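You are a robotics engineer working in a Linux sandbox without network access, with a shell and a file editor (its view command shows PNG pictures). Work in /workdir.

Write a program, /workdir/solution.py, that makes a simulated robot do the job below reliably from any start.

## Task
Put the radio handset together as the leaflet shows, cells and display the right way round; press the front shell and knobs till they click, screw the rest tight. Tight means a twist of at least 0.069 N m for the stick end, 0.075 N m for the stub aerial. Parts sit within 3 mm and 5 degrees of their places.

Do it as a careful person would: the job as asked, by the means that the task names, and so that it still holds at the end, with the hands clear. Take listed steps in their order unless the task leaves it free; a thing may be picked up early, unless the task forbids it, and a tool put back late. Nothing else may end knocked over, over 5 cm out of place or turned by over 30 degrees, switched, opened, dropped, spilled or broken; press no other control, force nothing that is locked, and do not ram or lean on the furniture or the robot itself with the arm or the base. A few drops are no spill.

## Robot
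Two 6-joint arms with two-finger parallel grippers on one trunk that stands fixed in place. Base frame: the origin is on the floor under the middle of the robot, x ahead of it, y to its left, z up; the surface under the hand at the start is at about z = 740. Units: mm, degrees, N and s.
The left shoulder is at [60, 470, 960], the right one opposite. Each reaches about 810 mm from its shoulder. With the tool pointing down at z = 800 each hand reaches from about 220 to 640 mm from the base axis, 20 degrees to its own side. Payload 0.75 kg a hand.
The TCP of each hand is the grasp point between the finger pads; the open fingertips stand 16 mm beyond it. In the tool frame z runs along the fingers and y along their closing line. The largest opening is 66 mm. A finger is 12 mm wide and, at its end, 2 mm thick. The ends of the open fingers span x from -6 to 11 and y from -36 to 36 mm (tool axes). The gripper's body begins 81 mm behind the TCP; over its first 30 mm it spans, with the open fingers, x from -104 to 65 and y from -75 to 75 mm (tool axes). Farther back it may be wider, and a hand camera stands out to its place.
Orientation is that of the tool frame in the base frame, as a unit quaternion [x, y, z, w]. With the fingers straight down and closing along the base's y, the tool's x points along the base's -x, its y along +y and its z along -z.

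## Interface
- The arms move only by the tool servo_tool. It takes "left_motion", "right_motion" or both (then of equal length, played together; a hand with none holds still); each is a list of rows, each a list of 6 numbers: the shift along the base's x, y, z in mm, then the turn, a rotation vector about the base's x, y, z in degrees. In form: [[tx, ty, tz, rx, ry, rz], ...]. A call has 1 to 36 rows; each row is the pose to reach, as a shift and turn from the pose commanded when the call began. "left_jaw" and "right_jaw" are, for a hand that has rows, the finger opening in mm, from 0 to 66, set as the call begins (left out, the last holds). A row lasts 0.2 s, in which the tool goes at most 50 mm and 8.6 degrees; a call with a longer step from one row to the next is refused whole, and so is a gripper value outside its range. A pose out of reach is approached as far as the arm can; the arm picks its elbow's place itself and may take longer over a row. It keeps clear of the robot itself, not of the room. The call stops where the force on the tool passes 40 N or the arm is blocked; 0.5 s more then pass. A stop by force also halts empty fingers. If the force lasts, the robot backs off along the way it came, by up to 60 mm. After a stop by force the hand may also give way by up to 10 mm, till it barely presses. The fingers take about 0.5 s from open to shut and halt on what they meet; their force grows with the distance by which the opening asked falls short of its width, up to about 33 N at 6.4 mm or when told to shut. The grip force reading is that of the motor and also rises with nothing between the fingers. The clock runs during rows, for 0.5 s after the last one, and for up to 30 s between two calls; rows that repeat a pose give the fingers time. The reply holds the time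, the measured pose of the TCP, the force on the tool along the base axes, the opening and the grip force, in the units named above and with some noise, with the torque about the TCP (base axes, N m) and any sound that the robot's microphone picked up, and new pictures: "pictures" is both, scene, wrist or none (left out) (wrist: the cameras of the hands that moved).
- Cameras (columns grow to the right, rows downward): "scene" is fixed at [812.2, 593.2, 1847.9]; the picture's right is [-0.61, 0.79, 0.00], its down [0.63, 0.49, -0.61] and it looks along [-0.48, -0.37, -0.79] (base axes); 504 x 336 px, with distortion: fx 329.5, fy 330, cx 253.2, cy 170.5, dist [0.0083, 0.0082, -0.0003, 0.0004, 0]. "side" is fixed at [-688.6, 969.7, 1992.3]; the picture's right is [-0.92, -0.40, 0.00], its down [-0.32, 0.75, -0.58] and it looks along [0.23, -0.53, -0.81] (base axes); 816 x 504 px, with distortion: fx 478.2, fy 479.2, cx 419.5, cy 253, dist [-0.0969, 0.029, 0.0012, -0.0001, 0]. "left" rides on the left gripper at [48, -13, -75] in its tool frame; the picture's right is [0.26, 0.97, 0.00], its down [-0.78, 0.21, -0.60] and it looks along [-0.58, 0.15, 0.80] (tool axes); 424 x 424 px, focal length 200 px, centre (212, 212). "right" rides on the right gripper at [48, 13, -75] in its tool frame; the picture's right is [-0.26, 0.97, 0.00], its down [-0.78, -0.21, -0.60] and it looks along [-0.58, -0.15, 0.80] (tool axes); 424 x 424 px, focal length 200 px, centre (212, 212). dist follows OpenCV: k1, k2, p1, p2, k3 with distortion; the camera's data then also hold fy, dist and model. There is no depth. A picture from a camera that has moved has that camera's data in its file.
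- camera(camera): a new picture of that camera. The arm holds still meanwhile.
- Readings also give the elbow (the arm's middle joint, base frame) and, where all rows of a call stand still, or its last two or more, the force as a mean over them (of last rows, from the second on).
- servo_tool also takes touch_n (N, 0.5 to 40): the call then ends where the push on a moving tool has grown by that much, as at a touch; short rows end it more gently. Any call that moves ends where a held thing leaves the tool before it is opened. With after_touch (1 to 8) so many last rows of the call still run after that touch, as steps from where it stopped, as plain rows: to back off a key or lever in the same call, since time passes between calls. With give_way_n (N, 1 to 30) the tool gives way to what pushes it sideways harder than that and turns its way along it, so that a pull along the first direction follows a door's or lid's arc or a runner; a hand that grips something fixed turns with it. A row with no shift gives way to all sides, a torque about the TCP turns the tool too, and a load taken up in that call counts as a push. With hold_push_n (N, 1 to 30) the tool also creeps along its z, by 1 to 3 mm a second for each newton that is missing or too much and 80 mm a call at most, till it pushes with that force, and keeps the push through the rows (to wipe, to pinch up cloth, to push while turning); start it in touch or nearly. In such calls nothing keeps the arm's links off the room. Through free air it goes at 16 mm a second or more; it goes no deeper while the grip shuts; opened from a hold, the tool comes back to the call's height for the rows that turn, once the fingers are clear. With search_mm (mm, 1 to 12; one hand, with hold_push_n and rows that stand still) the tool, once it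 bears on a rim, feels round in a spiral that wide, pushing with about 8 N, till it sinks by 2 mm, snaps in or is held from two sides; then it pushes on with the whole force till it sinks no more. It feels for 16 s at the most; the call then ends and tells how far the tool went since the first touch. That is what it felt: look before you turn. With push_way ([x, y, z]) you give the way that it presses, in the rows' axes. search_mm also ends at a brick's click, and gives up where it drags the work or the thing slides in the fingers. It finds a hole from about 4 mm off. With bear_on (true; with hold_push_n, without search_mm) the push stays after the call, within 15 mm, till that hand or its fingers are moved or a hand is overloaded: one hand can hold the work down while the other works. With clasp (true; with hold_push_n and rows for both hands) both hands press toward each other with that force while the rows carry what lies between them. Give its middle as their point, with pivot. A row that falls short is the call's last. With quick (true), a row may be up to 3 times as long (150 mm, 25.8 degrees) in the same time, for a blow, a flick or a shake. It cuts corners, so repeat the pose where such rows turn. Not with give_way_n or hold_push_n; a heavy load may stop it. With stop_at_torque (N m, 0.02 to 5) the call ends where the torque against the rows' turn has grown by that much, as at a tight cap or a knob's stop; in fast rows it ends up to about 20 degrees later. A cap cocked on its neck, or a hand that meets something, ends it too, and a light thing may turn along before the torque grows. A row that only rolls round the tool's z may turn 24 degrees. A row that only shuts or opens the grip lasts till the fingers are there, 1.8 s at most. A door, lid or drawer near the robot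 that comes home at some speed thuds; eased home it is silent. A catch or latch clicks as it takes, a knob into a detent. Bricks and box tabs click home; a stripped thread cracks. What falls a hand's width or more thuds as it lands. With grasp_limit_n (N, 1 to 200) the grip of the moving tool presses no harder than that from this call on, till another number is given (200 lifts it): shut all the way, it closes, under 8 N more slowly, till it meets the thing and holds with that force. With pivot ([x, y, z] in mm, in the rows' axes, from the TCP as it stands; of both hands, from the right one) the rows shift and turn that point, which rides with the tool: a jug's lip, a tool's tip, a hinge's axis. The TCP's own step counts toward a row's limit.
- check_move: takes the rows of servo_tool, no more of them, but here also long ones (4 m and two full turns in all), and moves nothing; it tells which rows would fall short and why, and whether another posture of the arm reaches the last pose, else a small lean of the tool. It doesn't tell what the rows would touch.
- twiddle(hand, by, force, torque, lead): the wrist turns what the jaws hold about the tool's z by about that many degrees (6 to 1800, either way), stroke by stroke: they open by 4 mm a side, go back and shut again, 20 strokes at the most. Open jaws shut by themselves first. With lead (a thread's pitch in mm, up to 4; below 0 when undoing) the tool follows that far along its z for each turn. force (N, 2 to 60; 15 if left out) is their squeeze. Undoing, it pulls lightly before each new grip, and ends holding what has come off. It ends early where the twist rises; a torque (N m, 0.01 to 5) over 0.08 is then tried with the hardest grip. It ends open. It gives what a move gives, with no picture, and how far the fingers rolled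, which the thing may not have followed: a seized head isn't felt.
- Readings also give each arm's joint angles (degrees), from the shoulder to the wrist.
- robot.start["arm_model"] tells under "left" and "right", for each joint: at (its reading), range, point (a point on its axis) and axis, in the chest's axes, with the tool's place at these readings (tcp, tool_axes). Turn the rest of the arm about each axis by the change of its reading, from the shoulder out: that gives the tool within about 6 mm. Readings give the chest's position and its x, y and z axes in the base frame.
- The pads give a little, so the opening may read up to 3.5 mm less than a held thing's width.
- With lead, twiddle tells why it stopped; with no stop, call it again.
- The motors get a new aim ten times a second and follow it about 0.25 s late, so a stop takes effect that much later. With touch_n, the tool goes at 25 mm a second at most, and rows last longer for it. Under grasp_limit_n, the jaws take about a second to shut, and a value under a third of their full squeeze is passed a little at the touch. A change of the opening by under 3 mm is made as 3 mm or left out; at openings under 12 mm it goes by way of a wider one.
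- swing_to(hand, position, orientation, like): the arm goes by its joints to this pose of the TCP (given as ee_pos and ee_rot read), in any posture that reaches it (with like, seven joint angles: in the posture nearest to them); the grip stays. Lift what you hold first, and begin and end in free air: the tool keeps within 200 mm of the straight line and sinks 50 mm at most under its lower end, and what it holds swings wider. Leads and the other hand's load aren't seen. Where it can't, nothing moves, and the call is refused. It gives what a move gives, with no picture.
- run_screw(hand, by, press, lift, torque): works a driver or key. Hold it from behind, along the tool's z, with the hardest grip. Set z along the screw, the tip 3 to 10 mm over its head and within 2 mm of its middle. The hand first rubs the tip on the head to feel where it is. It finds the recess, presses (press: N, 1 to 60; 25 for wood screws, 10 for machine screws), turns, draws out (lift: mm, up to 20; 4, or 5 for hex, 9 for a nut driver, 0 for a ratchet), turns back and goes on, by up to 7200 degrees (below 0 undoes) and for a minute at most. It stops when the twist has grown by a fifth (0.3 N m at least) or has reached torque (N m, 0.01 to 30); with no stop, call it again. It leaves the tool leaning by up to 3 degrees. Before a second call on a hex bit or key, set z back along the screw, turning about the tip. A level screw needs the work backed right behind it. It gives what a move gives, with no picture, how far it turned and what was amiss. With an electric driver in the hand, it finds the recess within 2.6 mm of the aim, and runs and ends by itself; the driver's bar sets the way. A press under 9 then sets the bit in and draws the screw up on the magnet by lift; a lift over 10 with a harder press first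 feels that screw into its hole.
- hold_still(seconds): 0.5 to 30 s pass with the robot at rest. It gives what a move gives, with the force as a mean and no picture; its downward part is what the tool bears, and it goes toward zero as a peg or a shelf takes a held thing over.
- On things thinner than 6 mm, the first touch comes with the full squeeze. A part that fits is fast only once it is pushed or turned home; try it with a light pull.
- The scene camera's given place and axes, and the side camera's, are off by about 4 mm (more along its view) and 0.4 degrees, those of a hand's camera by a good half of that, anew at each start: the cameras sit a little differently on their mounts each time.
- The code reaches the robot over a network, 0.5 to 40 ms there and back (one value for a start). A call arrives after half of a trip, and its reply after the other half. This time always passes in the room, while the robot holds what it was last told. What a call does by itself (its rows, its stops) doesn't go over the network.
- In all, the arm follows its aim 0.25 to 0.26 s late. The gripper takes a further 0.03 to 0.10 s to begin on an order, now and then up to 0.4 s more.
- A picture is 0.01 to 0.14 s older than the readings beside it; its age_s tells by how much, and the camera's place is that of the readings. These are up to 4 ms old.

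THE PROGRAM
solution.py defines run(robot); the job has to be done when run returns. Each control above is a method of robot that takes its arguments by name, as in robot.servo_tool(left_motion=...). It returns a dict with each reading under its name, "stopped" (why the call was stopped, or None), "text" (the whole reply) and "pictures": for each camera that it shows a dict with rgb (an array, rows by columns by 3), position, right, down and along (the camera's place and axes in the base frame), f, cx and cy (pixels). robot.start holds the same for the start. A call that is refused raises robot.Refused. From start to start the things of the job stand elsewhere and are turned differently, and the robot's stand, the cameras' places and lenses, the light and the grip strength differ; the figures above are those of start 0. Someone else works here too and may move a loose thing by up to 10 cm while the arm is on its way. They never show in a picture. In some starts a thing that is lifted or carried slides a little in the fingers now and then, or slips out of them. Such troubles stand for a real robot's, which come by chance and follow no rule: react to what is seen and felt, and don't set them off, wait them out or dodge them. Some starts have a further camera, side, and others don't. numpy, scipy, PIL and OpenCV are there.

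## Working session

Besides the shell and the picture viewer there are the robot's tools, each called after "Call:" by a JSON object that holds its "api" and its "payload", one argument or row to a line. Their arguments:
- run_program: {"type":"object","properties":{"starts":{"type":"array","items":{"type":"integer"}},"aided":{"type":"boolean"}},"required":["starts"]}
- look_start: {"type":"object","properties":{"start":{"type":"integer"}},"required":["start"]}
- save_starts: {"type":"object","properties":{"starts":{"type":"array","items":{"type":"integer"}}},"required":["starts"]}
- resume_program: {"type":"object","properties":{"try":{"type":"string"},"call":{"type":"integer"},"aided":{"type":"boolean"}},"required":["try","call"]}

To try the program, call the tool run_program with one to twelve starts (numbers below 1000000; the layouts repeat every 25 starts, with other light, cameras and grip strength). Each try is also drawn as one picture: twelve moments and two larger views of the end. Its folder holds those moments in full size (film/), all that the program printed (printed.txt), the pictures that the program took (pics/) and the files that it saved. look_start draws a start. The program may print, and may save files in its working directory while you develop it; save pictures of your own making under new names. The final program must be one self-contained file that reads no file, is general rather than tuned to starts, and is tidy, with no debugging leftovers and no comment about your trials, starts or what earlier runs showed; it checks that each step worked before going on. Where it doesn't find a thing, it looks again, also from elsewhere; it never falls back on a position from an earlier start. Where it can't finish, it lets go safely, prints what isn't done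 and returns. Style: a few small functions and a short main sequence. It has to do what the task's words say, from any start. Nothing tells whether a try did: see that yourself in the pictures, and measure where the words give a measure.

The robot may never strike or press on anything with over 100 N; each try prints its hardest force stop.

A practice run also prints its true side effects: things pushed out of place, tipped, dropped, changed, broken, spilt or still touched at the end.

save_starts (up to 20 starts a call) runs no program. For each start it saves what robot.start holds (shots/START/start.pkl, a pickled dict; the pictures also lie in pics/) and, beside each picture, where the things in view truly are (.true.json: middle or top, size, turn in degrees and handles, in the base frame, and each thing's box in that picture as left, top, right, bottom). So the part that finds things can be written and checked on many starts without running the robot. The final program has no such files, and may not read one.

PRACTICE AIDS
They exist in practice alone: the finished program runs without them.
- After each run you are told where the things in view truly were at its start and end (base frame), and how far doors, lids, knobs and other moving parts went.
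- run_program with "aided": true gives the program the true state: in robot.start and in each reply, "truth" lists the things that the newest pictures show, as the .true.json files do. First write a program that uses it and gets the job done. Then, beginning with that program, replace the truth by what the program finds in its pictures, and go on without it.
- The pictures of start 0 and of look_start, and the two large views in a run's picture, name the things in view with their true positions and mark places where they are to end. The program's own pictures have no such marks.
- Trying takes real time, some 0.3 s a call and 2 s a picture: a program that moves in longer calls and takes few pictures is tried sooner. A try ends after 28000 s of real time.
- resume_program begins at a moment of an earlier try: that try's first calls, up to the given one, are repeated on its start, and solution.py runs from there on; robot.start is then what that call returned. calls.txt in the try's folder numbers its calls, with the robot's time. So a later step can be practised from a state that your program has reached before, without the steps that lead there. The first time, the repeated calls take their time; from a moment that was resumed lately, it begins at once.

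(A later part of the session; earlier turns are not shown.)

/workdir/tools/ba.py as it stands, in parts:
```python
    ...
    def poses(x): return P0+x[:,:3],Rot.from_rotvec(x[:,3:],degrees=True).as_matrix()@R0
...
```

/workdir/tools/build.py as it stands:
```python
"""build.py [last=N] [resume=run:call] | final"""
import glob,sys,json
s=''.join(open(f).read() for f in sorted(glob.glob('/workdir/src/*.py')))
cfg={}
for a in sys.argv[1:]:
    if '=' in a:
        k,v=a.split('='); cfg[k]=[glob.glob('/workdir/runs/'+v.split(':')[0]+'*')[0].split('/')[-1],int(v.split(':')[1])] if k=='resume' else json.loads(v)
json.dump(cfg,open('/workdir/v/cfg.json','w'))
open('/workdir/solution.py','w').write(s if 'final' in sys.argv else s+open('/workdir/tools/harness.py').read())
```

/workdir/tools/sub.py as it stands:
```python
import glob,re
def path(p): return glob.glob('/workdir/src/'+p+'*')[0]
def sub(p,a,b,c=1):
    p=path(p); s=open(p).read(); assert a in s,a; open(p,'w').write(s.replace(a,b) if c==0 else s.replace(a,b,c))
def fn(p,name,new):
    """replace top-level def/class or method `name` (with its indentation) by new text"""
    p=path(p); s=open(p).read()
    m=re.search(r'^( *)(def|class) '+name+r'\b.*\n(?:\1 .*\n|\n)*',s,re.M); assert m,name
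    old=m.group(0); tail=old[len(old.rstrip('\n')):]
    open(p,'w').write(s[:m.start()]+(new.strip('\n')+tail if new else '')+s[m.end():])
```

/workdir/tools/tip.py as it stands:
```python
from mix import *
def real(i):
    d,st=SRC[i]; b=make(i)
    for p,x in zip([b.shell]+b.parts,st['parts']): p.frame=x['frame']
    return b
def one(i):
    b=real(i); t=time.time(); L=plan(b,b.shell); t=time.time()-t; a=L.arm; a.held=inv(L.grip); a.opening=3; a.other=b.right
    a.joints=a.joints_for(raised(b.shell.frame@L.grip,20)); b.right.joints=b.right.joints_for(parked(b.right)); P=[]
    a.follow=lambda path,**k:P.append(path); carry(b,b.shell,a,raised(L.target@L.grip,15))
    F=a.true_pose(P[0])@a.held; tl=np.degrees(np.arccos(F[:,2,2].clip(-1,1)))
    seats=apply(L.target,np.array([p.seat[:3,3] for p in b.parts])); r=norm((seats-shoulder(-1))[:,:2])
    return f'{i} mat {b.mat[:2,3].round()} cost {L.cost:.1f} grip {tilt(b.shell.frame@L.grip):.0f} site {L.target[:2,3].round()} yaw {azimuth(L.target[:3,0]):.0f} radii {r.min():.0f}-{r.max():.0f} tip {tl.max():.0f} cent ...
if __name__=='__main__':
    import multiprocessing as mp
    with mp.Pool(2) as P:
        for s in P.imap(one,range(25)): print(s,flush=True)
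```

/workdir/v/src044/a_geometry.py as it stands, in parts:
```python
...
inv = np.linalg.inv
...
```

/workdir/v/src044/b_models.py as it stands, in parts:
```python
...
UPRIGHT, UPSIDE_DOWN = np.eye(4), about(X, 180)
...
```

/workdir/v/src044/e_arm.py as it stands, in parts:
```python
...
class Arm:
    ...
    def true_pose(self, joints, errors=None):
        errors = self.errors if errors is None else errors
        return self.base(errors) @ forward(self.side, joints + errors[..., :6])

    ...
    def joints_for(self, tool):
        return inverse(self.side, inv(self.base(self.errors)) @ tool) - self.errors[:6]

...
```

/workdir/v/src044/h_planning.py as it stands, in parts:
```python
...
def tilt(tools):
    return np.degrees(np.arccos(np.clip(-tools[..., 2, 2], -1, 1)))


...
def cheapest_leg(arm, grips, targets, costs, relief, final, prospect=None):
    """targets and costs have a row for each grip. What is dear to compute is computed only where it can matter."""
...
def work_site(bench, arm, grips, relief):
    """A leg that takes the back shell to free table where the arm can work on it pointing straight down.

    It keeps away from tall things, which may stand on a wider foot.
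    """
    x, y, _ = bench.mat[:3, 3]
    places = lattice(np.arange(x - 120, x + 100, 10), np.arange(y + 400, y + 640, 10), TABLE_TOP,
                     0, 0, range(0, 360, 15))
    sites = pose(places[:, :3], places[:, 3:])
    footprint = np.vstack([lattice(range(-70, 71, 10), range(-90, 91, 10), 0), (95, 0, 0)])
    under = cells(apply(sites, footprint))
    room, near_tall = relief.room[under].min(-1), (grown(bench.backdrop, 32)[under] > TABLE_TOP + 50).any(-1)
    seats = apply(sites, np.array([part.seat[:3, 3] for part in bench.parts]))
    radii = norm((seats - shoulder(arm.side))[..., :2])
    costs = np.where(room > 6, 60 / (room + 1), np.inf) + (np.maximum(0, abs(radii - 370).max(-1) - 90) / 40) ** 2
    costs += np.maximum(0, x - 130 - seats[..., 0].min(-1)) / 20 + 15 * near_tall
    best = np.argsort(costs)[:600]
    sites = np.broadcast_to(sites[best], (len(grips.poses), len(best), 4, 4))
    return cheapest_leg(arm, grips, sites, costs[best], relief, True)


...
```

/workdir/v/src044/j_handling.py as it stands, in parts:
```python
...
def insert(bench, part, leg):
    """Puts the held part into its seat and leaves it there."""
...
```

```bash
cd /workdir && cat src/i_watching.py
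```

```text
# ---------------------------------------------------------------- moving about and looking

# Where the right arm looks from (the left mirrors it): position, azimuth off its own line, lean and roll.
SURVEY = [(340, -360, 920, 0, 0, 0), (400, -400, 930, 0, 0, 0), (380, -400, 920, -60, 20, -150),
          (580, -130, 940, 0, 30, -150), (470, -90, 920, 0, 10, 20), (330, -190, 920, 30, 0, 60),
          (350, -340, 960, 90, 10, 100), (510, -70, 940, 60, 30, 160), (500, -80, 940, -60, 30, 150),
          (550, -260, 940, -90, 30, 160), (610, -250, 920, -30, 30, 160), (480, -370, 940, -60, 30, 140),
          (600, -360, 920, -60, 30, 150)]
SURVEY_OF_SITE = [(450, -620, 980, 0, 10, 120), (330, -560, 1000, 0, 0, 0)]
CLEAREST_FIRST = [FRONT, *GIMBALS, CELL, DISPLAY, RADIO, AERIAL, *TOGGLES, KNOB, POT, STICK_END]
HANDSET_BULK = Shape([box(GREY, (150, 190), (0, 18))] + SHELL_SOLIDS[-3:], 10)
NO_LOAD, PINCH = np.empty((0, 3)), np.array([PAD_MIDDLE, 0, FINGERTIP - 4])
IN_HAND = np.array([0.5, 0.5, 0.6, 1, 1, 0.5])


def parked(arm):
    return tool_at((300, -470 * arm.side, 1000), 0)


def travel(bench, arm, target, relief, load=NO_LOAD, **options):
    """Goes to the target just over everything on the way; load is points in the tool's frame."""
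    if abs(arm.other.tool[1, 3]) < 380:
        travel(bench, arm.other, parked(arm.other), relief)
    points = np.vstack([finger_points(max(arm.opening, options.get('opening', 0))), BODY_POINTS, load])
    for level in min(arm.tool[2, 3], target[2, 3]) + np.arange(0, 260, 10):
        ends = [end if end[2, 3] >= level else arm.within_reach(raised(end, level - end[2, 3]))
                for end in (arm.tool, target)]
        across = np.linspace(*arm.joints_for(np.array(ends)), 40)
        if relief.gap(apply(arm.true_pose(across), points)).min() > 15:
            break
    steps = step_between(*forward(arm.side, np.array([across[:-1], across[1:]])))
    count = int(max(norm(steps[:, :3]).sum() / (24 if len(load) else 36), norm(steps[:, 3:]).sum() / 6)) + 2
    arm.follow(np.vstack([arm.line(arm.tool, ends[0], 20), np.linspace(across[0], across[-1], count)[1:],
                          arm.line(ends[1], target, 20)]), learn=0, **options)


def park(bench, arm):
    if bench.backdrop is not None:
        travel(bench, arm, parked(arm), Relief(bench))
    arm.swing(parked(arm))


def survey(bench):
    """Pictures of the whole bench from both hands, each time from somewhat different places."""
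    views, aside = [], 25 * np.sin(2 * bench.surveys)
    bench.surveys += 1
    for arm in bench.arms:
        park(bench, arm)
    for arm in bench.arms:
        for x, y, z, off, lean, roll in SURVEY + SURVEY_OF_SITE * (arm is bench.left):
            point = np.array([x - abs(aside), (y + aside) * arm.side, z])
            with contextlib.suppress(Mishap):
                arm.swing(tool_at(point, azimuth(point - shoulder(arm.side)) + off * arm.side, lean, roll * arm.side))
            views.append(arm.look(shade=0))
        arm.swing(parked(arm))
    return views


def get_bearings(bench, views):
    """Finds the mat, and calibrates the arms and their cameras against it."""
    for arm in bench.arms:
        balance_white(arm, views)
    for view in views:
        view.develop()
    bench.mat = find_mat(views)
    for reaches in ((70, 50, 35, 24, 16, 10), (10, 6, 4, 3, 2, 2, 2)):
        for arm in bench.arms:
            calibrate(arm, [view for view in views if view.arm is arm], bench.mat, reaches)
        drift = np.mean([arm.errors[12:15] for arm in bench.arms], 0) * (1, 1, 0)
        bench.mat = shifted(bench.mat, -drift)
        for arm in bench.arms:
            arm.errors[12:15] -= drift
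        for view in views:
            view.locate()
    bench.shell.frame = bench.mat


def take_stock(bench, views):
    """Finds all loose parts, and the clutter round them. What is unclear is sought again once the rest is known."""
    votes = Votes(views, *bench.mat[:2, 3] + PARTS_AREA + [(0, 0), (0, 170 * bench.shell.seated)])
    unclear = [part for part in bench.parts if not part.seated]
    for part in unclear:
        part.frame = None
    for kind in CLEAREST_FIRST * 2:
        parts = [part for part in unclear if part.kind is kind]
        taken = [(HANDSET_BULK, bench.shell.frame)] + bench.things(bench.shell, *parts)
        found = find(bench, kind, len(parts), votes, taken) if parts else []
        for part, (frame, good) in itertools.zip_longest(parts, found, fillvalue=(None, 0)):
            part.frame = frame
            if good > CLEAR:
                unclear.remove(part)
    bench.backdrop = backdrop(bench, views)


def viewpoints(arm, point, distance, relief, slant):
    """Tool poses from which the arm's camera has the point well in sight, at most so far from the vertical."""
    way = azimuth(point - shoulder(arm.side))
    tools = np.array([tool_at((0, 0, 0), way + off, lean, roll)
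                      for off, lean in [(0, 0)] + list(itertools.product(range(-90, 91, 45), (15, 30, 45)))
                      for roll in range(-180, 180, 30)])
    sight = apply(tools @ arm.mount(), distance * unit(np.array([[0, -0.35, 1]])))[:, 0]
    steep = unit(sight - (tools @ arm.mount())[:, :3, 3])[:, 2] < -np.cos(np.radians(slant))
    tools = shifted(tools, point - sight)
    tools = tools[steep & (awkwardness(arm, tools) < 4)]
    return tools[relief.gap(apply(tools, np.vstack([finger_points(WIDE_OPEN), BODY_POINTS]))) > 15]


def look_around(bench, point, distance, count, shade=HAND_SHADE):
    """Views of a point from different sides."""
    relief, views = Relief(bench), []
    for slant in (45, 70):
        arm, tools = max(((arm, viewpoints(arm, point, distance, relief, slant)) for arm in bench.arms),
                         key=lambda choice: len(choice[1]))
        if len(tools) >= 3 * count:
            break
    else:
        raise Mishap('no way to look at it')
    eyes = (tools @ arm.mount())[:, :3, 3]
    for _ in range(min(count, len(tools))):
        apart = np.min([norm(eyes - view.camera[:3, 3]) for view in views] + [np.full(len(eyes), distance)], 0)
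        best = np.argmax(apart - abs(arm.joints_for(tools) - arm.joints).max(-1) / 4)
        travel(bench, arm, tools[best], relief, opening=WIDE_OPEN)
        views.append(arm.look(shade))
    return views


def track(bench, part, view):
    """A loose part's pose from a close view of where it should be; the ground tells how far off a small one is."""
    kind, middle, floors = part.kind, middle_of(part.kind, part.frame), bench.floors(part.kind)
    others = nearby(bench.things(part), middle, kind.shape.radius + 40)
    frames = np.array([snapped(view, kind.shape, frame, middle, (1, 0.35), others)
                       for frame in (part.frame, set_down(kind, levelled(kind, part.frame), floors))])
    if part is not bench.shell and bench.over_handset(middle):
        frame, good = frames[0], quality([view], kind.shape, frames[:1], others)[0]
    else:
        frame, good = best_pose(kind, [view], frames, floors, others, 5)
        sight, gap = middle_of(kind, frame) - view.camera[:3, 3], ground_gap(kind, frame, floors)
        if kind.size[0] < 30 and abs(gap) < 12 and unit(sight)[2] < -0.6:
            frame = shifted(frame, -gap * sight / sight[2])
    if good < SEEN - 0.06:
        bench.doubted.append(middle)
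        raise Mishap('it is not where it was')
    return nearest_alike(kind, frame, part.frame)


def track_handset(bench, view, others):
    """Updates the handset's pose from a close view."""
    seen = bench.outer_shell()
    others = others + [(part.kind.shape, part.frame) for part in bench.parts if part.seated and part is not seen]
    shape = seen.kind.shape
    for steps in ((1, 0.4), (2.2, 1, 0.4)):
        frame = snapped(view, shape, seen.frame, view.tool[:3, 3], steps, others)
        (frame,), ((shown, edges),), _ = fit([view], shape, frame[None], SLIDING, (3, 2, 2), others)
        if shown > 0.53 * (edges + 20):
            return bench.shift_handset(frame @ inv(seen.frame) @ bench.shell.frame)
    raise Mishap('the handset is not where it was')


def track_in_hand(part, view, held):
    """The part's pose in the tool's frame, from a view of it between the fingers, down which it may have slid."""
    moves = lattice(np.arange(-5, 5.1, 0.5), (-0.6, 0, 0.6), np.arange(-3, 10.1, 0.5), 0, range(-4, 5, 2), 0)
    x, y, z, _, turn, _ = moves.T
    surprise = (x / 2) ** 2 + (y / 0.6) ** 2 + (turn / 2) ** 2 + np.minimum((z / 1.2) ** 2, 4 + ((z - 4) / 3) ** 2)
    frames = view.tool @ nudged_about(PINCH, held, moves)
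    frame = frames[np.argmax(sharpness(view, part.kind.shape, view.tool @ held, frames) - 0.007 * surprise)]
    return inv(view.tool) @ fit([view], part.kind.shape, frame[None], IN_HAND, (3, 2, 2))[0][0]


def shows_seated(bench, part, view):
    """1 if the view shows the part in its seat, -1 if it shows it beside or above it, and else 0."""
    kind, seat, others = part.kind, bench.seat_of(part), bench.things(part)
    frame = snapped(view, kind.shape, seat, middle_of(kind, seat), (1, 0.35), others)
    if quality([view], kind.shape, frame[None], others)[0] < 0.35:
        return 0
    return 1 if same_place(kind, seat, frame, 2.2, 5) else -1


def seat_votes(bench, parts, views):
    """For each part, how many more of the views show it in its seat than out of it."""
    votes = np.zeros(len(parts))
    for view in views:
        with contextlib.suppress(Mishap):
            track_handset(bench, view, [])
            votes += [shows_seated(bench, part, view) for part in parts]
    return votes


def look_over(bench, parts):
    """Looks whether the parts are all still in their seats."""
    for part, votes in zip(parts, seat_votes(bench, parts, look_around(bench, bench.shell.frame[:3, 3], 200, 3))):
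        part.in_doubt = votes < 1


def search(bench, kind, frame, views, taken):
    """The pose of a part that the views show at the frame or round it."""
    if kind is FRONT:
        return find_shell(views, kind.shape, kind.body, frame, bench.floors(kind))
    point = middle_of(kind, frame)
    votes = Votes(views, point - 150, point + 150)
    frame, good = best_pose(kind, views, frame[None], bench.floors(kind), nearby(taken, point, 100), 10)
    found = [(frame, good * credibility(bench, votes, kind, frame))]
    if found[0][1] < CLEAR:
        found += find(bench, kind, 1, votes, taken)
    frame, good = max(found, key=lambda item: item[1])
    if good < SEEN:
        raise Mishap(f'the {kind.name} is not in sight')
    return frame


def seek_nearby(bench, part):
    """Looks for a part round the place where it was last."""
    point = middle_of(part.kind, part.frame)
    views = look_around(bench, np.r_[point[:2], MAT_TOP], 230, 5, shade=0.3)
    if part.leg and bench.over_handset(point) and seat_votes(bench, [part], views)[0] >= 2:
        part.frame, part.seated = bench.seat_of(part), True
    else:
        part.frame = search(bench, part.kind, part.frame, views, bench.things(part))


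def seek(bench, part):
    """Looks for a part nearby, and then all over the bench."""
    if part.frame is not None:
        with contextlib.suppress(Mishap):
            return seek_nearby(bench, part)
    take_stock(bench, survey(bench))
    if part.frame is None:
        raise Mishap('it is not in sight')


def seek_handset(bench):
    """Looks whether the handset is in its place, and else all round it."""
    outer, seated = bench.outer_shell(), [part for part in bench.parts if part.seated]
    if seated:
        with contextlib.suppress(Mishap):
            return track_handset(bench, look_around(bench, bench.shell.frame[:3, 3], 200, 1)[0], [])
    parts, body = ([outer] + seated, OPEN_BODY) if outer is bench.shell else ([outer, bench.shell], CLOSED_BODY)
    solids = [(colour, apply(part.seat, corners)) for part in parts for colour, corners in part.kind.shape.solids]
    views = look_around(bench, np.r_[bench.shell.frame[:2, 3], MAT_TOP], 300, 5, shade=0.3)
    bench.shift_handset(find_shell(views, Shape(solids, 5), body, bench.shell.frame, bench.floors(BACK)))


def check_hole(bench, part):
    """Looks aslant at one end of a stick end, and turns its pose over if the hole proves to be at the top."""
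    relief, middle, axis = Relief(bench), middle_of(part.kind, part.frame), part.frame[:3, 2]

    def cost(choice):
        arm, tool = choice
        return abs(abs(dot(unit((tool @ arm.mount())[:3, 3] - middle), axis)) - 0.77) + awkwardness(arm, tool) / 15

    choices = [(arm, tool) for arm in bench.arms for tool in viewpoints(arm, middle, 140, relief, 70)]
    if not choices:
        return
    arm, tool = min(choices, key=cost)
    travel(bench, arm, tool, relief, opening=WIDE_OPEN)
    view = arm.look()
    frame = track(bench, part, view)
    eye = view.camera[:3, 3] - middle
    face = frame @ pose(Z * part.kind.size[2] * (dot(eye, frame[:3, 2]) > 0))
    inner, outer = (view.sample(view.pixels(apply(face, rod(ANY, width, [0])[1]))[0])[:, 0] for width in (3, 10))
    if (np.median(outer) - inner.min() > 0.3) == (dot(eye, axis) > 0):
        part.frame = centred(part.kind, part.frame @ UPSIDE_DOWN, middle)
```

```bash
cd /workdir && python - <<'E'
import sys; sys.path.insert(0,'tools')
from sub import *
sub('h','''    It keeps away from tall things, which may stand on a wider foot.
''','''    It keeps away from tall things, which may stand on a wider foot, and keeps the shell nearly level on the way.
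''')
sub('h','''    return cheapest_leg(arm, grips, sites, costs[best], relief, True)
''','''
    def tipping(g, t):
        halfway = np.mean([arm.joints_for(end @ grips.poses[g]) for end in (bench.shell.frame, sites[g, t])], 0)
        return tilt(arm.true_pose(halfway) @ inv(grips.poses[g]) @ UPSIDE_DOWN) / 5

    return cheapest_leg(arm, grips, sites, costs[best], relief, True, tipping)
''')
E
python tools/build.py final; timeout 560 python tools/tip.py
```

```text
0 mat [558.  29.] cost 4.1 grip 0 site [468. 529.] yaw 0 radii 366-498 tip 0 centre z 846 nearest edge 110 1.7s
1 mat [459.  78.] cost 3.5 grip 0 site [409. 608.] yaw -90 radii 288-466 tip 0 centre z 845 nearest edge 150 2.4s
2 mat [509.  31.] cost 2.8 grip 0 site [449. 541.] yaw -90 radii 315-482 tip 0 centre z 838 nearest edge 140 1.8s
3 mat [509.  28.] cost 2.5 grip 0 site [449. 518.] yaw -75 radii 332-474 tip 0 centre z 838 nearest edge 140 1.9s
4 mat [ 512. -121.] cost 8.3 grip 25 site [452. 369.] yaw 15 radii 330-490 tip 1 centre z 839 nearest edge 140 1.0s
5 mat [458. -20.] cost 1.8 grip 0 site [418. 470.] yaw -90 radii 289-440 tip 0 centre z 840 nearest edge 160 1.7s
6 mat [ 454. -120.] cost 4.0 grip 10 site [424. 360.] yaw -15 radii 336-466 tip 2 centre z 848 nearest edge 170 1.3s
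7 mat [563. -69.] cost 9.3 grip 25 site [473. 441.] yaw 0 radii 371-500 tip 3 centre z 847 nearest edge 110 1.0s
8 mat [514. -70.] cost 5.1 grip 10 site [434. 440.] yaw 0 radii 332-461 tip 1 centre z 850 nearest edge 120 1.2s
9 mat [508. -70.] cost 4.7 grip 10 site [438. 430.] yaw 0 radii 336-466 tip 1 centre z 838 nearest edge 130 1.3s
10 mat [ 562. -120.] cost 15.3 grip 45 site [472. 340.] yaw 0 radii 371-515 tip 6 centre z 855 nearest edge 110 0.6s
11 mat [506.  33.] cost 6.2 grip 0 site [466. 523.] yaw 180 radii 325-456 tip 0 centre z 836 nearest edge 160 1.6s
12 mat [461.  29.] cost 2.5 grip 0 site [401. 529.] yaw -75 radii 284-427 tip 0 centre z 838 nearest edge 140 2.3s
13 mat [466. -20.] cost 2.2 grip 0 site [416. 490.] yaw -90 radii 284-440 tip 0 centre z 840 nearest edge 150 1.8s
14 mat [515. -72.] cost 4.5 grip 10 site [445. 428.] yaw 0 radii 342-472 tip 1 centre z 837 nearest edge 130 1.2s
15 mat [ 516. -120.] cost 7.1 grip 25 site [436. 370.] yaw 0 radii 331-472 tip 3 centre z 831 nearest edge 120 0.7s
16 mat [460.  81.] cost 2.4 grip 0 site [410. 591.] yaw -90 radii 284-461 tip 0 centre z 837 nearest edge 150 2.2s
17 mat [513.  35.] cost 2.2 grip 0 site [433. 525.] yaw 0 radii 330-462 tip 0 centre z 835 nearest edge 120 1.9s
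18 mat [458. -20.] cost 3.0 grip 0 site [418. 480.] yaw 90 radii 281-437 tip 0 centre z 836 nearest edge 160 1.9s
19 mat [464. -18.] cost 2.3 grip 0 site [444. 492.] yaw -90 radii 311-468 tip 0 centre z 849 nearest edge 180 1.8s
20 mat [457. -18.] cost 2.2 grip 0 site [427. 482.] yaw -90 radii 296-450 tip 0 centre z 839 nearest edge 170 1.9s
21 mat [565.  80.] cost 3.6 grip 0 site [515. 550.] yaw 180 radii 378-509 tip 0 centre z 826 nearest edge 147 1.9s
22 mat [507.  79.] cost 2.1 grip 0 site [467. 559.] yaw 180 radii 334-464 tip 0 centre z 825 nearest edge 158 2.2s
23 mat [461. -20.] cost 2.5 grip 0 site [411. 490.] yaw -90 radii 279-435 tip 0 centre z 841 nearest edge 150 1.7s
24 mat [511.  27.] cost 2.4 grip 0 site [471. 507.] yaw 120 radii 324-464 tip 0 centre z 839 nearest edge 160 1.9s
```

```bash
cd /workdir && cat tools/harness.py | head -120; cat tools/s.sh
```

```text
# ================================================================ DEV HARNESS
import os, pickle, sys, time, traceback, json, copyreg
np.set_printoptions(linewidth=200, suppress=True, precision=1)
CFG = json.load(open('/workdir/v/cfg.json'))
KINDS = {k.name: k for k in CLEAREST_FIRST + [BACK]}
LOG = open('log.txt', 'w'); DEV = dict(n=0, views=[], calls=[], stack=[], part=None, t0=time.time())
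_print = print
def print(*a, **k):
    if str(a[0]).startswith(("Stopped", "The handset", "calls")) or "Error" in str(a[0]): _print(*a, **k)
def say(*a): _print(f"[{DEV['n']}]", *a, file=LOG, flush=True)
class Rec:
    def __init__(s, r): s.r = r; s.start = r.start; s.Refused = r.Refused
    def __getattr__(s, n):
        def f(**k):
            x = getattr(s.r, n)(**k); DEV['n'] += 1
            DEV['calls'].append((DEV['n'], n, '/'.join(DEV['stack']), k, {q: y for q, y in x.items() if q not in ('pictures',)}))
            if x.get('truth'): DEV['truth'] = x['truth']
            if x.get('stopped'): say('   STOP', x['stopped'][:150])
            for q in x:
                if 'sound' in q or 'hear' in q: say('   SOUND', q, x[q])
            return x
        return f
def state(b):
    return dict(arms=[{k: v for k, v in vars(a).items() if k not in ('robot', 'reply', 'other')} for a in b.arms],
                parts=[{k: (tuple(v._replace(arm=None)) if k == 'leg' and v else v) for k, v in vars(p).items() if k not in ('kind', 'seat', 'entry', 'fixing', 'torque', 'travel')} for p in [b.shell] + b.parts], mat=b.mat)
def restore(b, s):
    for a, d in zip(b.arms, s['arms']): vars(a).update(d)
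    for p, d in zip([b.shell] + b.parts, s['parts']):
        vars(p).update(d)
        if p.leg: p.leg = Leg(*p.leg)._replace(arm=b.left)
        if 'fast' not in d: p.fast = p.seated and p.fixing != SET
    b.mat = s['mat']
def brief(f): return f"{f[:3,3]} tilt {np.degrees(np.arccos(np.clip(f[2,2],-1,1))):.0f}"
def versus(part, frame):
    key = {'front shell': 'front', 'potentiometer': 'potent', 'stick end': 'stick end', 'back shell': 'back', 'radio module': 'radio'}.get(part.kind.name, part.kind.name.split()[-1])
    c = part.kind.shape.corners; cen = apply(frame, ((c.max(0) + c.min(0)) / 2)[None])[0]
    ts = [t for t in DEV.get('truth', []) if key in t['name'] and 'centre' in t]
    if not ts: return ''
    t = min(ts, key=lambda t: norm(cen - t['centre'])); return f"truth err {cen - t['centre']} tilt {t['tilt']} yaw {t['yaw']}"
def hook(name, before=None, after=None):
    f = globals()[name]
    def g(*a, **k):
        DEV['stack'].append(name)
        try:
            if before: before(*a, **k)
            r = f(*a, **k)
            if after: after(r, *a, **k)
            return r
        except Mishap as e:
            if not getattr(e, 'told', 0): e.told = 1; say('MISHAP', '/'.join(DEV['stack']), e)
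            raise
        finally: DEV['stack'].pop()
    globals()[name] = g
_look = Arm.look
def look(a, *r, **k):
    v = _look(a, *r, **k); b = DEV['bench']
    DEV['views'].append(dict(n=DEV['n'], tag='/'.join(DEV['stack']), arm=a.name, joints=v.joints, opening=v.opening, shade=v.shade, png=cv2.imencode('.png', v.rgb)[1],
        part=([b.shell] + b.parts).index(DEV['part']) if DEV['part'] else -1, state=pickle.loads(pickle.dumps(state(b))), truth=DEV.get('truth'), held=a.held))
    return v
Arm.look = look
_move = Arm.move
def move(a, target, *r, **k):
    try: _move(a, target, *r, **k)
    finally: say('    move', DEV['stack'][-1:], step_between(target, a.tool), 'F', a.reply[a.name + '_contact_force'], 'w', a.opening)
Arm.move = move
class Done(Exception): pass
def checkpoint(b, part):
    DEV['part'] = part; i = ([b.shell] + b.parts).index(part)
    os.makedirs('ck', exist_ok=True); pickle.dump(state(b), open(f"ck/{DEV['n']}.pkl", 'wb'))
    if DEV.get('bd') is not b.backdrop: DEV['bd'] = b.backdrop; np.savez_compressed('ck/backdrop', b.backdrop)
    say(f"== part {i} {part.kind.name} real {time.time() - DEV['t0']:.0f}s cpu {time.process_time():.0f}s")
    if i > CFG.get('last', 99): raise Done
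exec(open('/workdir/tools/hooks.py').read())
_run, _init = run, Bench.__init__
def init(b, robot):
    _init(b, robot); DEV['bench'] = b
    if CFG.get('resume'):
        d, n = CFG['resume']; restore(b, pickle.load(open(f'/workdir/runs/{d}/ck/{n}.pkl', 'rb'))); DEV['n'] = n
        b.backdrop = np.load(f'/workdir/runs/{d}/ck/backdrop.npz')['arr_0']
        for name in ('survey', 'get_bearings', 'take_stock'):
            def once(*a, name=name, f=globals()[name]): globals()[name] = f
            globals()[name] = once
Bench.__init__ = init
def run(robot):
    try: _run(Rec(robot))
    except Done: pass
    except Exception: say(traceback.format_exc()); print(traceback.format_exc().strip().split("\n")[-1][:150])
    pickle.dump((DEV['views'], DEV['calls']), open('rec.pkl', 'wb'))
    say('END'); print(f"calls {DEV['n']} real {time.time() - DEV['t0']:.0f}s cpu {time.process_time():.0f}s")
awk -v a=$2 -v b=$3 '{n=substr($1,2)+0} n>=a && n<=b' /workdir/runs/${1/_/_start}/log.txt | grep -vE "${5:-^$}" | sed "s/  */ /g; s/move \['\([a-z_]*\)'\]/\1/" | cut -c1-${4:-130}
```

```bash
cd /workdir && cat tools/hooks.py; python tools/build.py 'drop={"547":[[13,0.25]],"548":[[13,0.5]],"549":[[13,0.75]],"550":[[13,0.95]],"551":[[0,0.5]]}'; cat v/cfg.json
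```

```text
for n_ in ('survey','get_bearings','look_around','travel','put_down','check_hole','insert','sinks_in','let_go','approach','straddle','take_hold','lift','check_seat','free_hands','seek_handset','press_home','screw_home','hover','park'): hook(n_)
hook('take_stock', after=lambda r,b,v: say('stock', b.mat[:3,3], [p.kind.name for p in b.parts if p.frame is None]))
hook('move_on', before=checkpoint); hook('fasten', before=checkpoint); hook('recover', before=checkpoint)
hook('seek', before=lambda b,p: say('SEEK'), after=lambda r,b,p: say('  found', brief(p.frame), p.seated, versus(p,p.frame)))
hook('plan', after=lambda L,b,p: say(f' plan {L.arm.name} cost {L.cost:.1f} final {L.final} w {L.width} open {L.opening} tilt {tilt(p.frame@L.grip):.0f}/{tilt(L.target@L.grip):.0f} from', brief(p.frame), 'to', brief(L.target)))
hook('track', after=lambda r,b,p,v: say('  track', brief(r), 'moved', step_between(p.frame,r), 'q %.2f'%quality([v],p.kind.shape,r[None],nearby(b.things(p),r[:3,3],80))[0], versus(p,r)))
def _hb(b,*a): DEV['before']=b.shell.frame
hook('track_handset', before=_hb, after=lambda r,b,*a: say('  handset moved', step_between(DEV['before'],b.shell.frame)))
hook('track_in_hand', after=lambda r,p,v,h: say('  in hand moved', step_between(h,r)))
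hook('touch_stud', after=lambda r,a,h,e: say('  EXCESS %.1f'%r))
hook('sinks_in', after=lambda r,p,a,h: say('  sinks', r, step_between(h,a.tool)))
hook('shows_seated', after=lambda r,b,p,v: say('  shows seated', r, versus(p,p.frame)))
hook('tighten', after=lambda r,a,t: say('  tighten', r, a.twist, versus(DEV['part'],DEV['part'].frame)))
_bd,_roll=Arm.bear_down,Arm.roll
def bear_down(a,t,f):
    try: _bd(a,t,f)
    finally: say('    press',f,step_between(t,a.tool)[:3],a.tool[:3,3],a.reply[a.name+'_contact_force'])
def roll(a,t,**k):
    try: _roll(a,t,**k)
    finally: say('    roll %.0f'%t,a.tool[:3,3],'T',a.twist,versus(DEV['part'],DEV['part'].frame))
Arm.bear_down,Arm.roll=bear_down,roll
hook('look_over', after=lambda r,b,ps: say('INSPECT doubts', [p.kind.name for p in ps if p.in_doubt]))
hook('seat_votes', after=lambda r,b,ps,v: say('  votes', r))
hook('look_at_seat')
_fr=Arm.feel_round
def feel_round(a,w):
    t=a.tool
    try: return _fr(a,w)
    finally: say('    FEEL', step_between(t,a.tool), a.reply[a.name+'_contact_force'], str(a.reply['stopped'])[28:120])
Arm.feel_round=feel_round
START=os.getcwd().split('start')[-1]; DROPS=list(CFG.get('drop',{}).get(START,[]))
_carry=carry
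def carry(b,part,arm,tool):
    i=([b.shell]+b.parts).index(part)
    if DROPS and DROPS[0][0]==i and 'recover' not in DEV['stack']:
        frac=DROPS.pop(0)[1]; follow=arm.follow
        def cut(path,**k):
            P=forward(arm.side,path)[:,:3,3]; d=np.r_[0,np.cumsum(norm(np.diff(P[:,:2],axis=0)))]
            follow(path[:max(1,int((d<=frac*d[-1]).sum()))],**k)
        arm.follow=cut
        try: _carry(b,part,arm,tool)
        finally: del arm.follow
        say('DROP',arm.tool[:3,3]); arm.grip(arm.opening+12); arm.grip(0); raise Mishap('dropped on purpose')
    _carry(b,part,arm,tool)
hook('find_shell', after=lambda r,v,s,*a: say('  SHELL', brief(r), 'q %.2f'%quality(v,s,r[None])[0]))
{"drop": {"547": [[13, 0.25]], "548": [[13, 0.5]], "549": [[13, 0.75]], "550": [[13, 0.95]], "551": [[0, 0.5]]}}
```

Call:
{"api": "run_program", "payload": {
  "starts": [547,548,549,550,551,524],
  "aided": true
}}

```text
start 547: the program ran to its end; ended at 1886 s after 984 calls; force stops 0; side effects: none; picture: runs/045_start547/film.png
truly, at the start (base frame, mm): handset cell middle [364.0, 362.0, 749.0], turned 154.0 degrees; handset cell middle [325.0, 189.0, 763.0], turned -69.0 degrees; radio module middle [414.0, -166.0, 763.0], turned -139.0 degrees; display unit middle [341.0, -99.0, 767.0], turned -84.0 degrees; toggle switch middle [500.0, -187.0, 778.0], turned -166.0 degrees; toggle switch middle [328.0, -228.0, 778.0], turned -21.0 degrees; toggle switch middle [290.0, -171.0, 764.0], turned -157.0 degrees; toggle switch middle [467.0, -196.0, 778.0], turned 39.0 degrees; potentiometer middle [458.0, -343.0, 774.0], turned -161.0 degrees; stick gimbal middle [557.0, -215.0, 779.0], turned 46.0 degrees; potentiometer middle [347.0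, 64.0, 774.0], turned 134.0 degrees; stick gimbal middle [606.0, 7.0, 779.0], turned -81.0 degrees; trim knob middle [360.0, -259.0, 761.0], turned -90.0 degrees; stick end middle [278.0, 28.0, 747.0], turned 1.0 degrees; trim knob middle [369.0, -368.0, 748.0], turned 28.0 degrees; stick end middle [351.0, -170.0, 761.0], turned 85.0 degrees
truly, at the end (base frame, mm): handset cell middle [488.0, 536.0, 753.0], turned 179.0 degrees; handset cell middle [395.0, 537.0, 753.0], turned 179.0 degrees; radio module middle [441.0, 469.0, 753.0], turned 180.0 degrees; display unit middle [441.0, 505.0, 757.0], turned 179.0 degrees; toggle switch middle [515.0, 437.0, 768.0], turned 89.0 degrees; toggle switch middle [491.0, 437.0, 768.0], turned -1.0 degrees; toggle switch middle [391.0, 438.0, 768.0], turned -1.0 degrees; toggle switch middle [367.0, 438.0, 768.0], turned -1.0 degrees; potentiometer middle [419.0, 437.0, 764.0], turned -91.0 degrees; stick gimbal middle [493.0, 483.0, 769.0], turned 89.0 degrees; potentiometer middle [463.0, 437.0, 764.0], turned -91.0 degrees; stick gimbal middle [389.0, 484.0, 769.0], turned -90.0 degrees; trim knob middle [419.0, 437.0, 783.0], turned -161.0 degrees; stick end middle [493.0, 483.0, 796.0], turned -19.0 degrees; trim knob middle [463.0, 437.0, 783.0], turned 13.0 degrees; stick end middle [389.0, 484.0, 795.0], turned -54.0 degrees
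The handset is put together.
calls 984 real 1894s cpu 127s

start 548: the program ran to its end; ended at 2240 s after 1151 calls; force stops 0; side effects: none; picture: runs/045_start548/film.png
truly, at the start (base frame, mm): handset cell middle [386.0, 339.0, 749.0], turned -5.0 degrees; handset cell middle [303.0, 200.0, 761.0], turned 178.0 degrees; radio module middle [455.0, -301.0, 763.0], turned -89.0 degrees; display unit middle [495.0, -175.0, 767.0], turned 90.0 degrees; toggle switch middle [341.0, -381.0, 764.0], turned 29.0 degrees; toggle switch middle [389.0, -260.0, 778.0], turned -177.0 degrees; toggle switch middle [438.0, -140.0, 778.0], turned -125.0 degrees; toggle switch middle [525.0, -400.0, 764.0], turned -80.0 degrees; potentiometer middle [400.0, -377.0, 760.0], turned 105.0 degrees; stick gimbal middle [579.0, -304.0, 779.0], turned -74.0 degrees; potentiometer middle [404.0, -142.0, 774.0], turned 94.0 degrees; stick gimbal middle [634.0, -144.0, 772.0], turned 84.0 degrees; trim knob middle [360.0, -259.0, 761.0], turned -90.0 degrees; stick end middle [400.0, 200.0, 761.0], turned 36.0 degrees; trim knob middle [360.0, -306.0, 761.0], turned -90.0 degrees; stick end middle [513.0, -274.0, 761.0], turned -53.0 degrees
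truly, at the end (base frame, mm): handset cell middle [398.0, 526.0, 753.0], turned -180.0 degrees; handset cell middle [492.0, 526.0, 753.0], turned -180.0 degrees; radio module middle [446.0, 459.0, 753.0], turned 0.0 degrees; display unit middle [446.0, 495.0, 757.0], turned -180.0 degrees; toggle switch middle [520.0, 427.0, 768.0], turned -90.0 degrees; toggle switch middle [496.0, 427.0, 768.0], turned 90.0 degrees; toggle switch middle [396.0, 427.0, 768.0], turned 90.0 degrees; toggle switch middle [372.0, 427.0, 768.0], turned -180.0 degrees; potentiometer middle [424.0, 427.0, 764.0], turned -89.0 degrees; stick gimbal middle [498.0, 473.0, 769.0], turned -90.0 degrees; potentiometer middle [468.0, 427.0, 764.0], turned 0.0 degrees; stick gimbal middle [394.0, 473.0, 769.0], turned -180.0 degrees; trim knob middle [468.0, 427.0, 783.0], turned -176.0 degrees; stick end middle [394.0, 473.0, 796.0], turned -81.0 degrees; trim knob middle [424.0, 427.0, 783.0], turned -82.0 degrees; stick end middle [498.0, 473.0, 795.0], turned -14.0 degrees
The handset is put together.
calls 1151 real 2200s cpu 172s

start 549: the program ran to its end; ended at 2514 s after 975 calls; force stops 0; side effects: none; picture: runs/045_start549/film.png
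truly, at the start (base frame, mm): handset cell middle [506.0, 348.0, 763.0], turned -88.0 degrees; handset cell middle [417.0, 282.0, 763.0], turned -161.0 degrees; radio module middle [402.0, -59.0, 759.0], turned -61.0 degrees; display unit middle [571.0, -165.0, 767.0], turned -71.0 degrees; toggle switch middle [433.0, 122.0, 778.0], turned -145.0 degrees; toggle switch middle [675.0, -269.0, 764.0], turned -84.0 degrees; toggle switch middle [426.0, 28.0, 778.0], turned 62.0 degrees; toggle switch middle [621.0, -240.0, 778.0], turned 109.0 degrees; potentiometer middle [637.0, -277.0, 760.0], turned 25.0 degrees; stick gimbal middle [724.0, -209.0, 775.0], turned -136.0 degrees; potentiometer middle [429.0, -148.0, 774.0], turned 151.0 degrees; stick gimbal middle [671.0, -117.0, 779.0], turned 9.0 degrees; trim knob middle [460.0, -159.0, 761.0], turned -90.0 degrees; stick end middle [374.0, -115.0, 747.0], turned -117.0 degrees; trim knob middle [460.0, -273.0, 747.0], turned -21.0 degrees; handset front shell middle [605.0, 302.0, 773.0], turned -90.0 degrees
truly, at the end (base frame, mm): handset cell middle [550.0, 498.0, 753.0], turned 92.0 degrees; handset cell middle [547.0, 591.0, 753.0], turned 92.0 degrees; radio module middle [481.0, 543.0, 753.0], turned -88.0 degrees; display unit middle [517.0, 544.0, 757.0], turned 92.0 degrees; toggle switch middle [452.0, 468.0, 768.0], turned 92.0 degrees; toggle switch middle [451.0, 492.0, 768.0], turned -88.0 degrees; toggle switch middle [448.0, 591.0, 768.0], turned -179.0 degrees; potentiometer middle [449.0, 563.0, 764.0], turned 92.0 degrees; stick gimbal middle [497.0, 491.0, 769.0], turned -178.0 degrees; potentiometer middle [450.0, 519.0, 764.0], turned -178.0 degrees; stick gimbal middle [493.0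, 595.0, 769.0], turned 2.0 degrees; trim knob middle [460.0, -159.0, 761.0], turned -90.0 degrees; trim knob middle [460.0, -273.0, 747.0], turned -21.0 degrees; stick end middle [399.0, -240.0, 749.0], turned -134.0 degrees; handset front shell middle [552.0, 504.0, 783.0], turned 138.0 degrees; stub aerial middle [595.0, -210.0, 794.0], turned -90.0 degrees
Stopped: gave up on the front shell. Not done: front shell, knob, knob, stick end, stick end, aerial
calls 975 real 2496s cpu 751s

start 550: the program ran to its end; ended at 2207 s after 893 calls; force stops 8, the hardest at 42 N; side effects: none; picture: runs/045_start550/film.png
truly, at the start (base frame, mm): handset cell middle [412.0, 392.0, 763.0], turned -80.0 degrees; handset cell middle [348.0, 268.0, 759.0], turned -20.0 degrees; radio module middle [419.0, -297.0, 749.0], turned 97.0 degrees; display unit middle [376.0, -15.0, 767.0], turned -57.0 degrees; toggle switch middle [335.0, 56.0, 764.0], turned 92.0 degrees; toggle switch middle [337.0, 131.0, 747.0], turned -147.0 degrees; toggle switch middle [347.0, -144.0, 764.0], turned 133.0 degrees; toggle switch middle [522.0, -153.0, 778.0], turned 70.0 degrees; potentiometer middle [386.0, 170.0, 774.0], turned 128.0 degrees; stick gimbal middle [654.0, -93.0, 779.0], turned 172.0 degrees; potentiometer middle [543.0, -83.0, 774.0], turned -121.0 degrees; stick gimbal middle [676.0, 103.0, 775.0], turned 45.0 degrees; trim knob middle [425.0, -95.0, 761.0], turned -7.0 degrees; stick end middle [369.0, -176.0, 761.0], turned -165.0 degrees; trim knob middle [411.0, -255.0, 747.0], turned -178.0 degrees; stick end middle [340.0, 179.0, 747.0], turned 165.0 degrees
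truly, at the end (base frame, mm): handset cell middle [515.0, 617.0, 753.0], turned 91.0 degrees; handset cell middle [516.0, 523.0, 753.0], turned 91.0 degrees; radio module middle [449.0, 570.0, 753.0], turned -89.0 degrees; display unit middle [485.0, 570.0, 757.0], turned 91.0 degrees; toggle switch middle [414.0, 519.0, 769.0], turned 1.0 degrees; toggle switch middle [414.0, 619.0, 769.0], turned -179.0 degrees; toggle switch middle [413.0, 643.0, 769.0], turned -179.0 degrees; potentiometer middle [415.0, 547.0, 765.0], turned 91.0 degrees; stick gimbal middle [465.0, 518.0, 770.0], turned -179.0 degrees; potentiometer middle [414.0, 591.0, 765.0], turned 1.0 degrees; stick gimbal middle [464.0, 622.0, 770.0], turned -179.0 degrees; trim knob middle [425.0, -95.0, 761.0], turned -7.0 degrees; stick end middle [369.0, -177.0, 761.0], turned -165.0 degrees; trim knob middle [411.0, -255.0, 747.0], turned -178.0 degrees; stick end middle [340.0, 179.0, 747.0], turned 165.0 degrees; handset front shell middle [490.0, 563.0, 782.0], turned 91.0 degrees
Stopped: gave up on the front shell. Not done: front shell, knob, knob, stick end, stick end, aerial
calls 893 real 2323s cpu 583s

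start 551: the program ran to its end; ended at 2251 s after 1129 calls; force stops 0; side effects: none; picture: runs/045_start551/film.png
truly, at the start (base frame, mm): handset cell middle [422.0, 314.0, 763.0], turned -143.0 degrees; handset cell middle [439.0, 157.0, 763.0], turned 157.0 degrees; radio module middle [401.0, 31.0, 759.0], turned 54.0 degrees; display unit middle [575.0, -181.0, 767.0], turned 68.0 degrees; toggle switch middle [636.0, -240.0, 778.0], turned -71.0 degrees; toggle switch middle [533.0, -249.0, 778.0], turned -111.0 degrees; toggle switch middle [370.0, -262.0, 747.0], turned -72.0 degrees; toggle switch middle [678.0, -289.0, 778.0], turned 95.0 degrees; potentiometer middle [621.0, -341.0, 747.0], turned 34.0 degrees; stick gimbal middle [740.0, -263.0, 772.0], turned -141.0 degrees; potentiometer middle [396.0, -109.0, 760.0], turned -171.0 degrees; stick gimbal middle [729.0, -158.0, 774.0], turned 20.0 degrees; trim knob middle [460.0, -209.0, 761.0], turned -90.0 degrees; stick end middle [541.0, -130.0, 761.0], turned -44.0 degrees; trim knob middle [472.0, -279.0, 761.0], turned 114.0 degrees; stick end middle [443.0, 74.0, 761.0], turned -54.0 degrees
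truly, at the end (base frame, mm): handset cell middle [420.0, 581.0, 753.0], turned -89.0 degrees; handset cell middle [423.0, 487.0, 753.0], turned -88.0 degrees; radio module middle [488.0, 536.0, 753.0], turned -89.0 degrees; display unit middle [452.0, 535.0, 757.0], turned -89.0 degrees; toggle switch middle [518.0, 611.0, 768.0], turned -89.0 degrees; toggle switch middle [519.0, 587.0, 768.0], turned -89.0 degrees; toggle switch middle [522.0, 487.0, 768.0], turned -88.0 degrees; toggle switch middle [523.0, 463.0, 768.0], turned -88.0 degrees; stick gimbal middle [473.0, 588.0, 769.0], turned 1.0 degrees; potentiometer middle [521.0, 515.0, 764.0], turned 91.0 degrees; stick gimbal middle [476.0, 484.0, 769.0], turned -88.0 degrees; trim knob middle [520.0, 559.0, 783.0], turned 75.0 degrees; trim knob middle [521.0, 515.0, 783.0], turned -31.0 degrees; stick end middle [473.0, 588.0, 796.0], turned -147.0 degrees; handset front shell middle [467.0, 535.0, 771.0], turned -88.0 degrees; stub aerial middle [552.0, 538.0, 809.0], turned 2.0 degrees
The handset is put together.
calls 1129 real 2253s cpu 210s

start 524: the program ran to its end; ended at 2129 s after 1030 calls; force stops 0; side effects: none; picture: runs/045_start524/film.png
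truly, at the start (base frame, mm): handset cell middle [506.0, 348.0, 763.0], turned -88.0 degrees; handset cell middle [417.0, 282.0, 763.0], turned -161.0 degrees; radio module middle [402.0, -59.0, 759.0], turned -60.0 degrees; display unit middle [571.0, -165.0, 767.0], turned -71.0 degrees; toggle switch middle [433.0, 122.0, 778.0], turned -144.0 degrees; toggle switch middle [675.0, -269.0, 764.0], turned -84.0 degrees; toggle switch middle [426.0, 28.0, 778.0], turned 62.0 degrees; toggle switch middle [621.0, -240.0, 778.0], turned 109.0 degrees; potentiometer middle [637.0, -277.0, 760.0], turned 26.0 degrees; stick gimbal middle [724.0, -209.0, 775.0], turned -136.0 degrees; potentiometer middle [429.0, -148.0, 774.0], turned 151.0 degrees; stick gimbal middle [671.0, -117.0, 779.0], turned 9.0 degrees; trim knob middle [460.0, -159.0, 761.0], turned -90.0 degrees; stick end middle [374.0, -115.0, 747.0], turned -117.0 degrees; trim knob middle [460.0, -273.0, 747.0], turned -21.0 degrees; stick end middle [399.0, -239.0, 749.0], turned -134.0 degrees
truly, at the end (base frame, mm): handset cell middle [549.0, 593.0, 753.0], turned 91.0 degrees; handset cell middle [550.0, 499.0, 753.0], turned 91.0 degrees; radio module middle [483.0, 545.0, 753.0], turned 91.0 degrees; display unit middle [518.0, 545.0, 757.0], turned 91.0 degrees; toggle switch middle [452.0, 470.0, 768.0], turned 91.0 degrees; toggle switch middle [451.0, 494.0, 768.0], turned 1.0 degrees; toggle switch middle [450.0, 594.0, 768.0], turned 1.0 degrees; toggle switch middle [450.0, 618.0, 768.0], turned 90.0 degrees; potentiometer middle [451.0, 522.0, 764.0], turned 1.0 degrees; stick gimbal middle [497.0, 493.0, 769.0], turned -180.0 degrees; potentiometer middle [450.0, 566.0, 764.0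], turned -179.0 degrees; stick gimbal middle [496.0, 597.0, 769.0], turned 91.0 degrees; trim knob middle [451.0, 522.0, 783.0], turned -140.0 degrees; stick end middle [497.0, 493.0, 795.0], turned 29.0 degrees; trim knob middle [450.0, 566.0, 783.0], turned 10.0 degrees; stick end middle [496.0, 597.0, 796.0], turned -23.0 degrees
The handset is put together.
calls 1030 real 2032s cpu 151s
```

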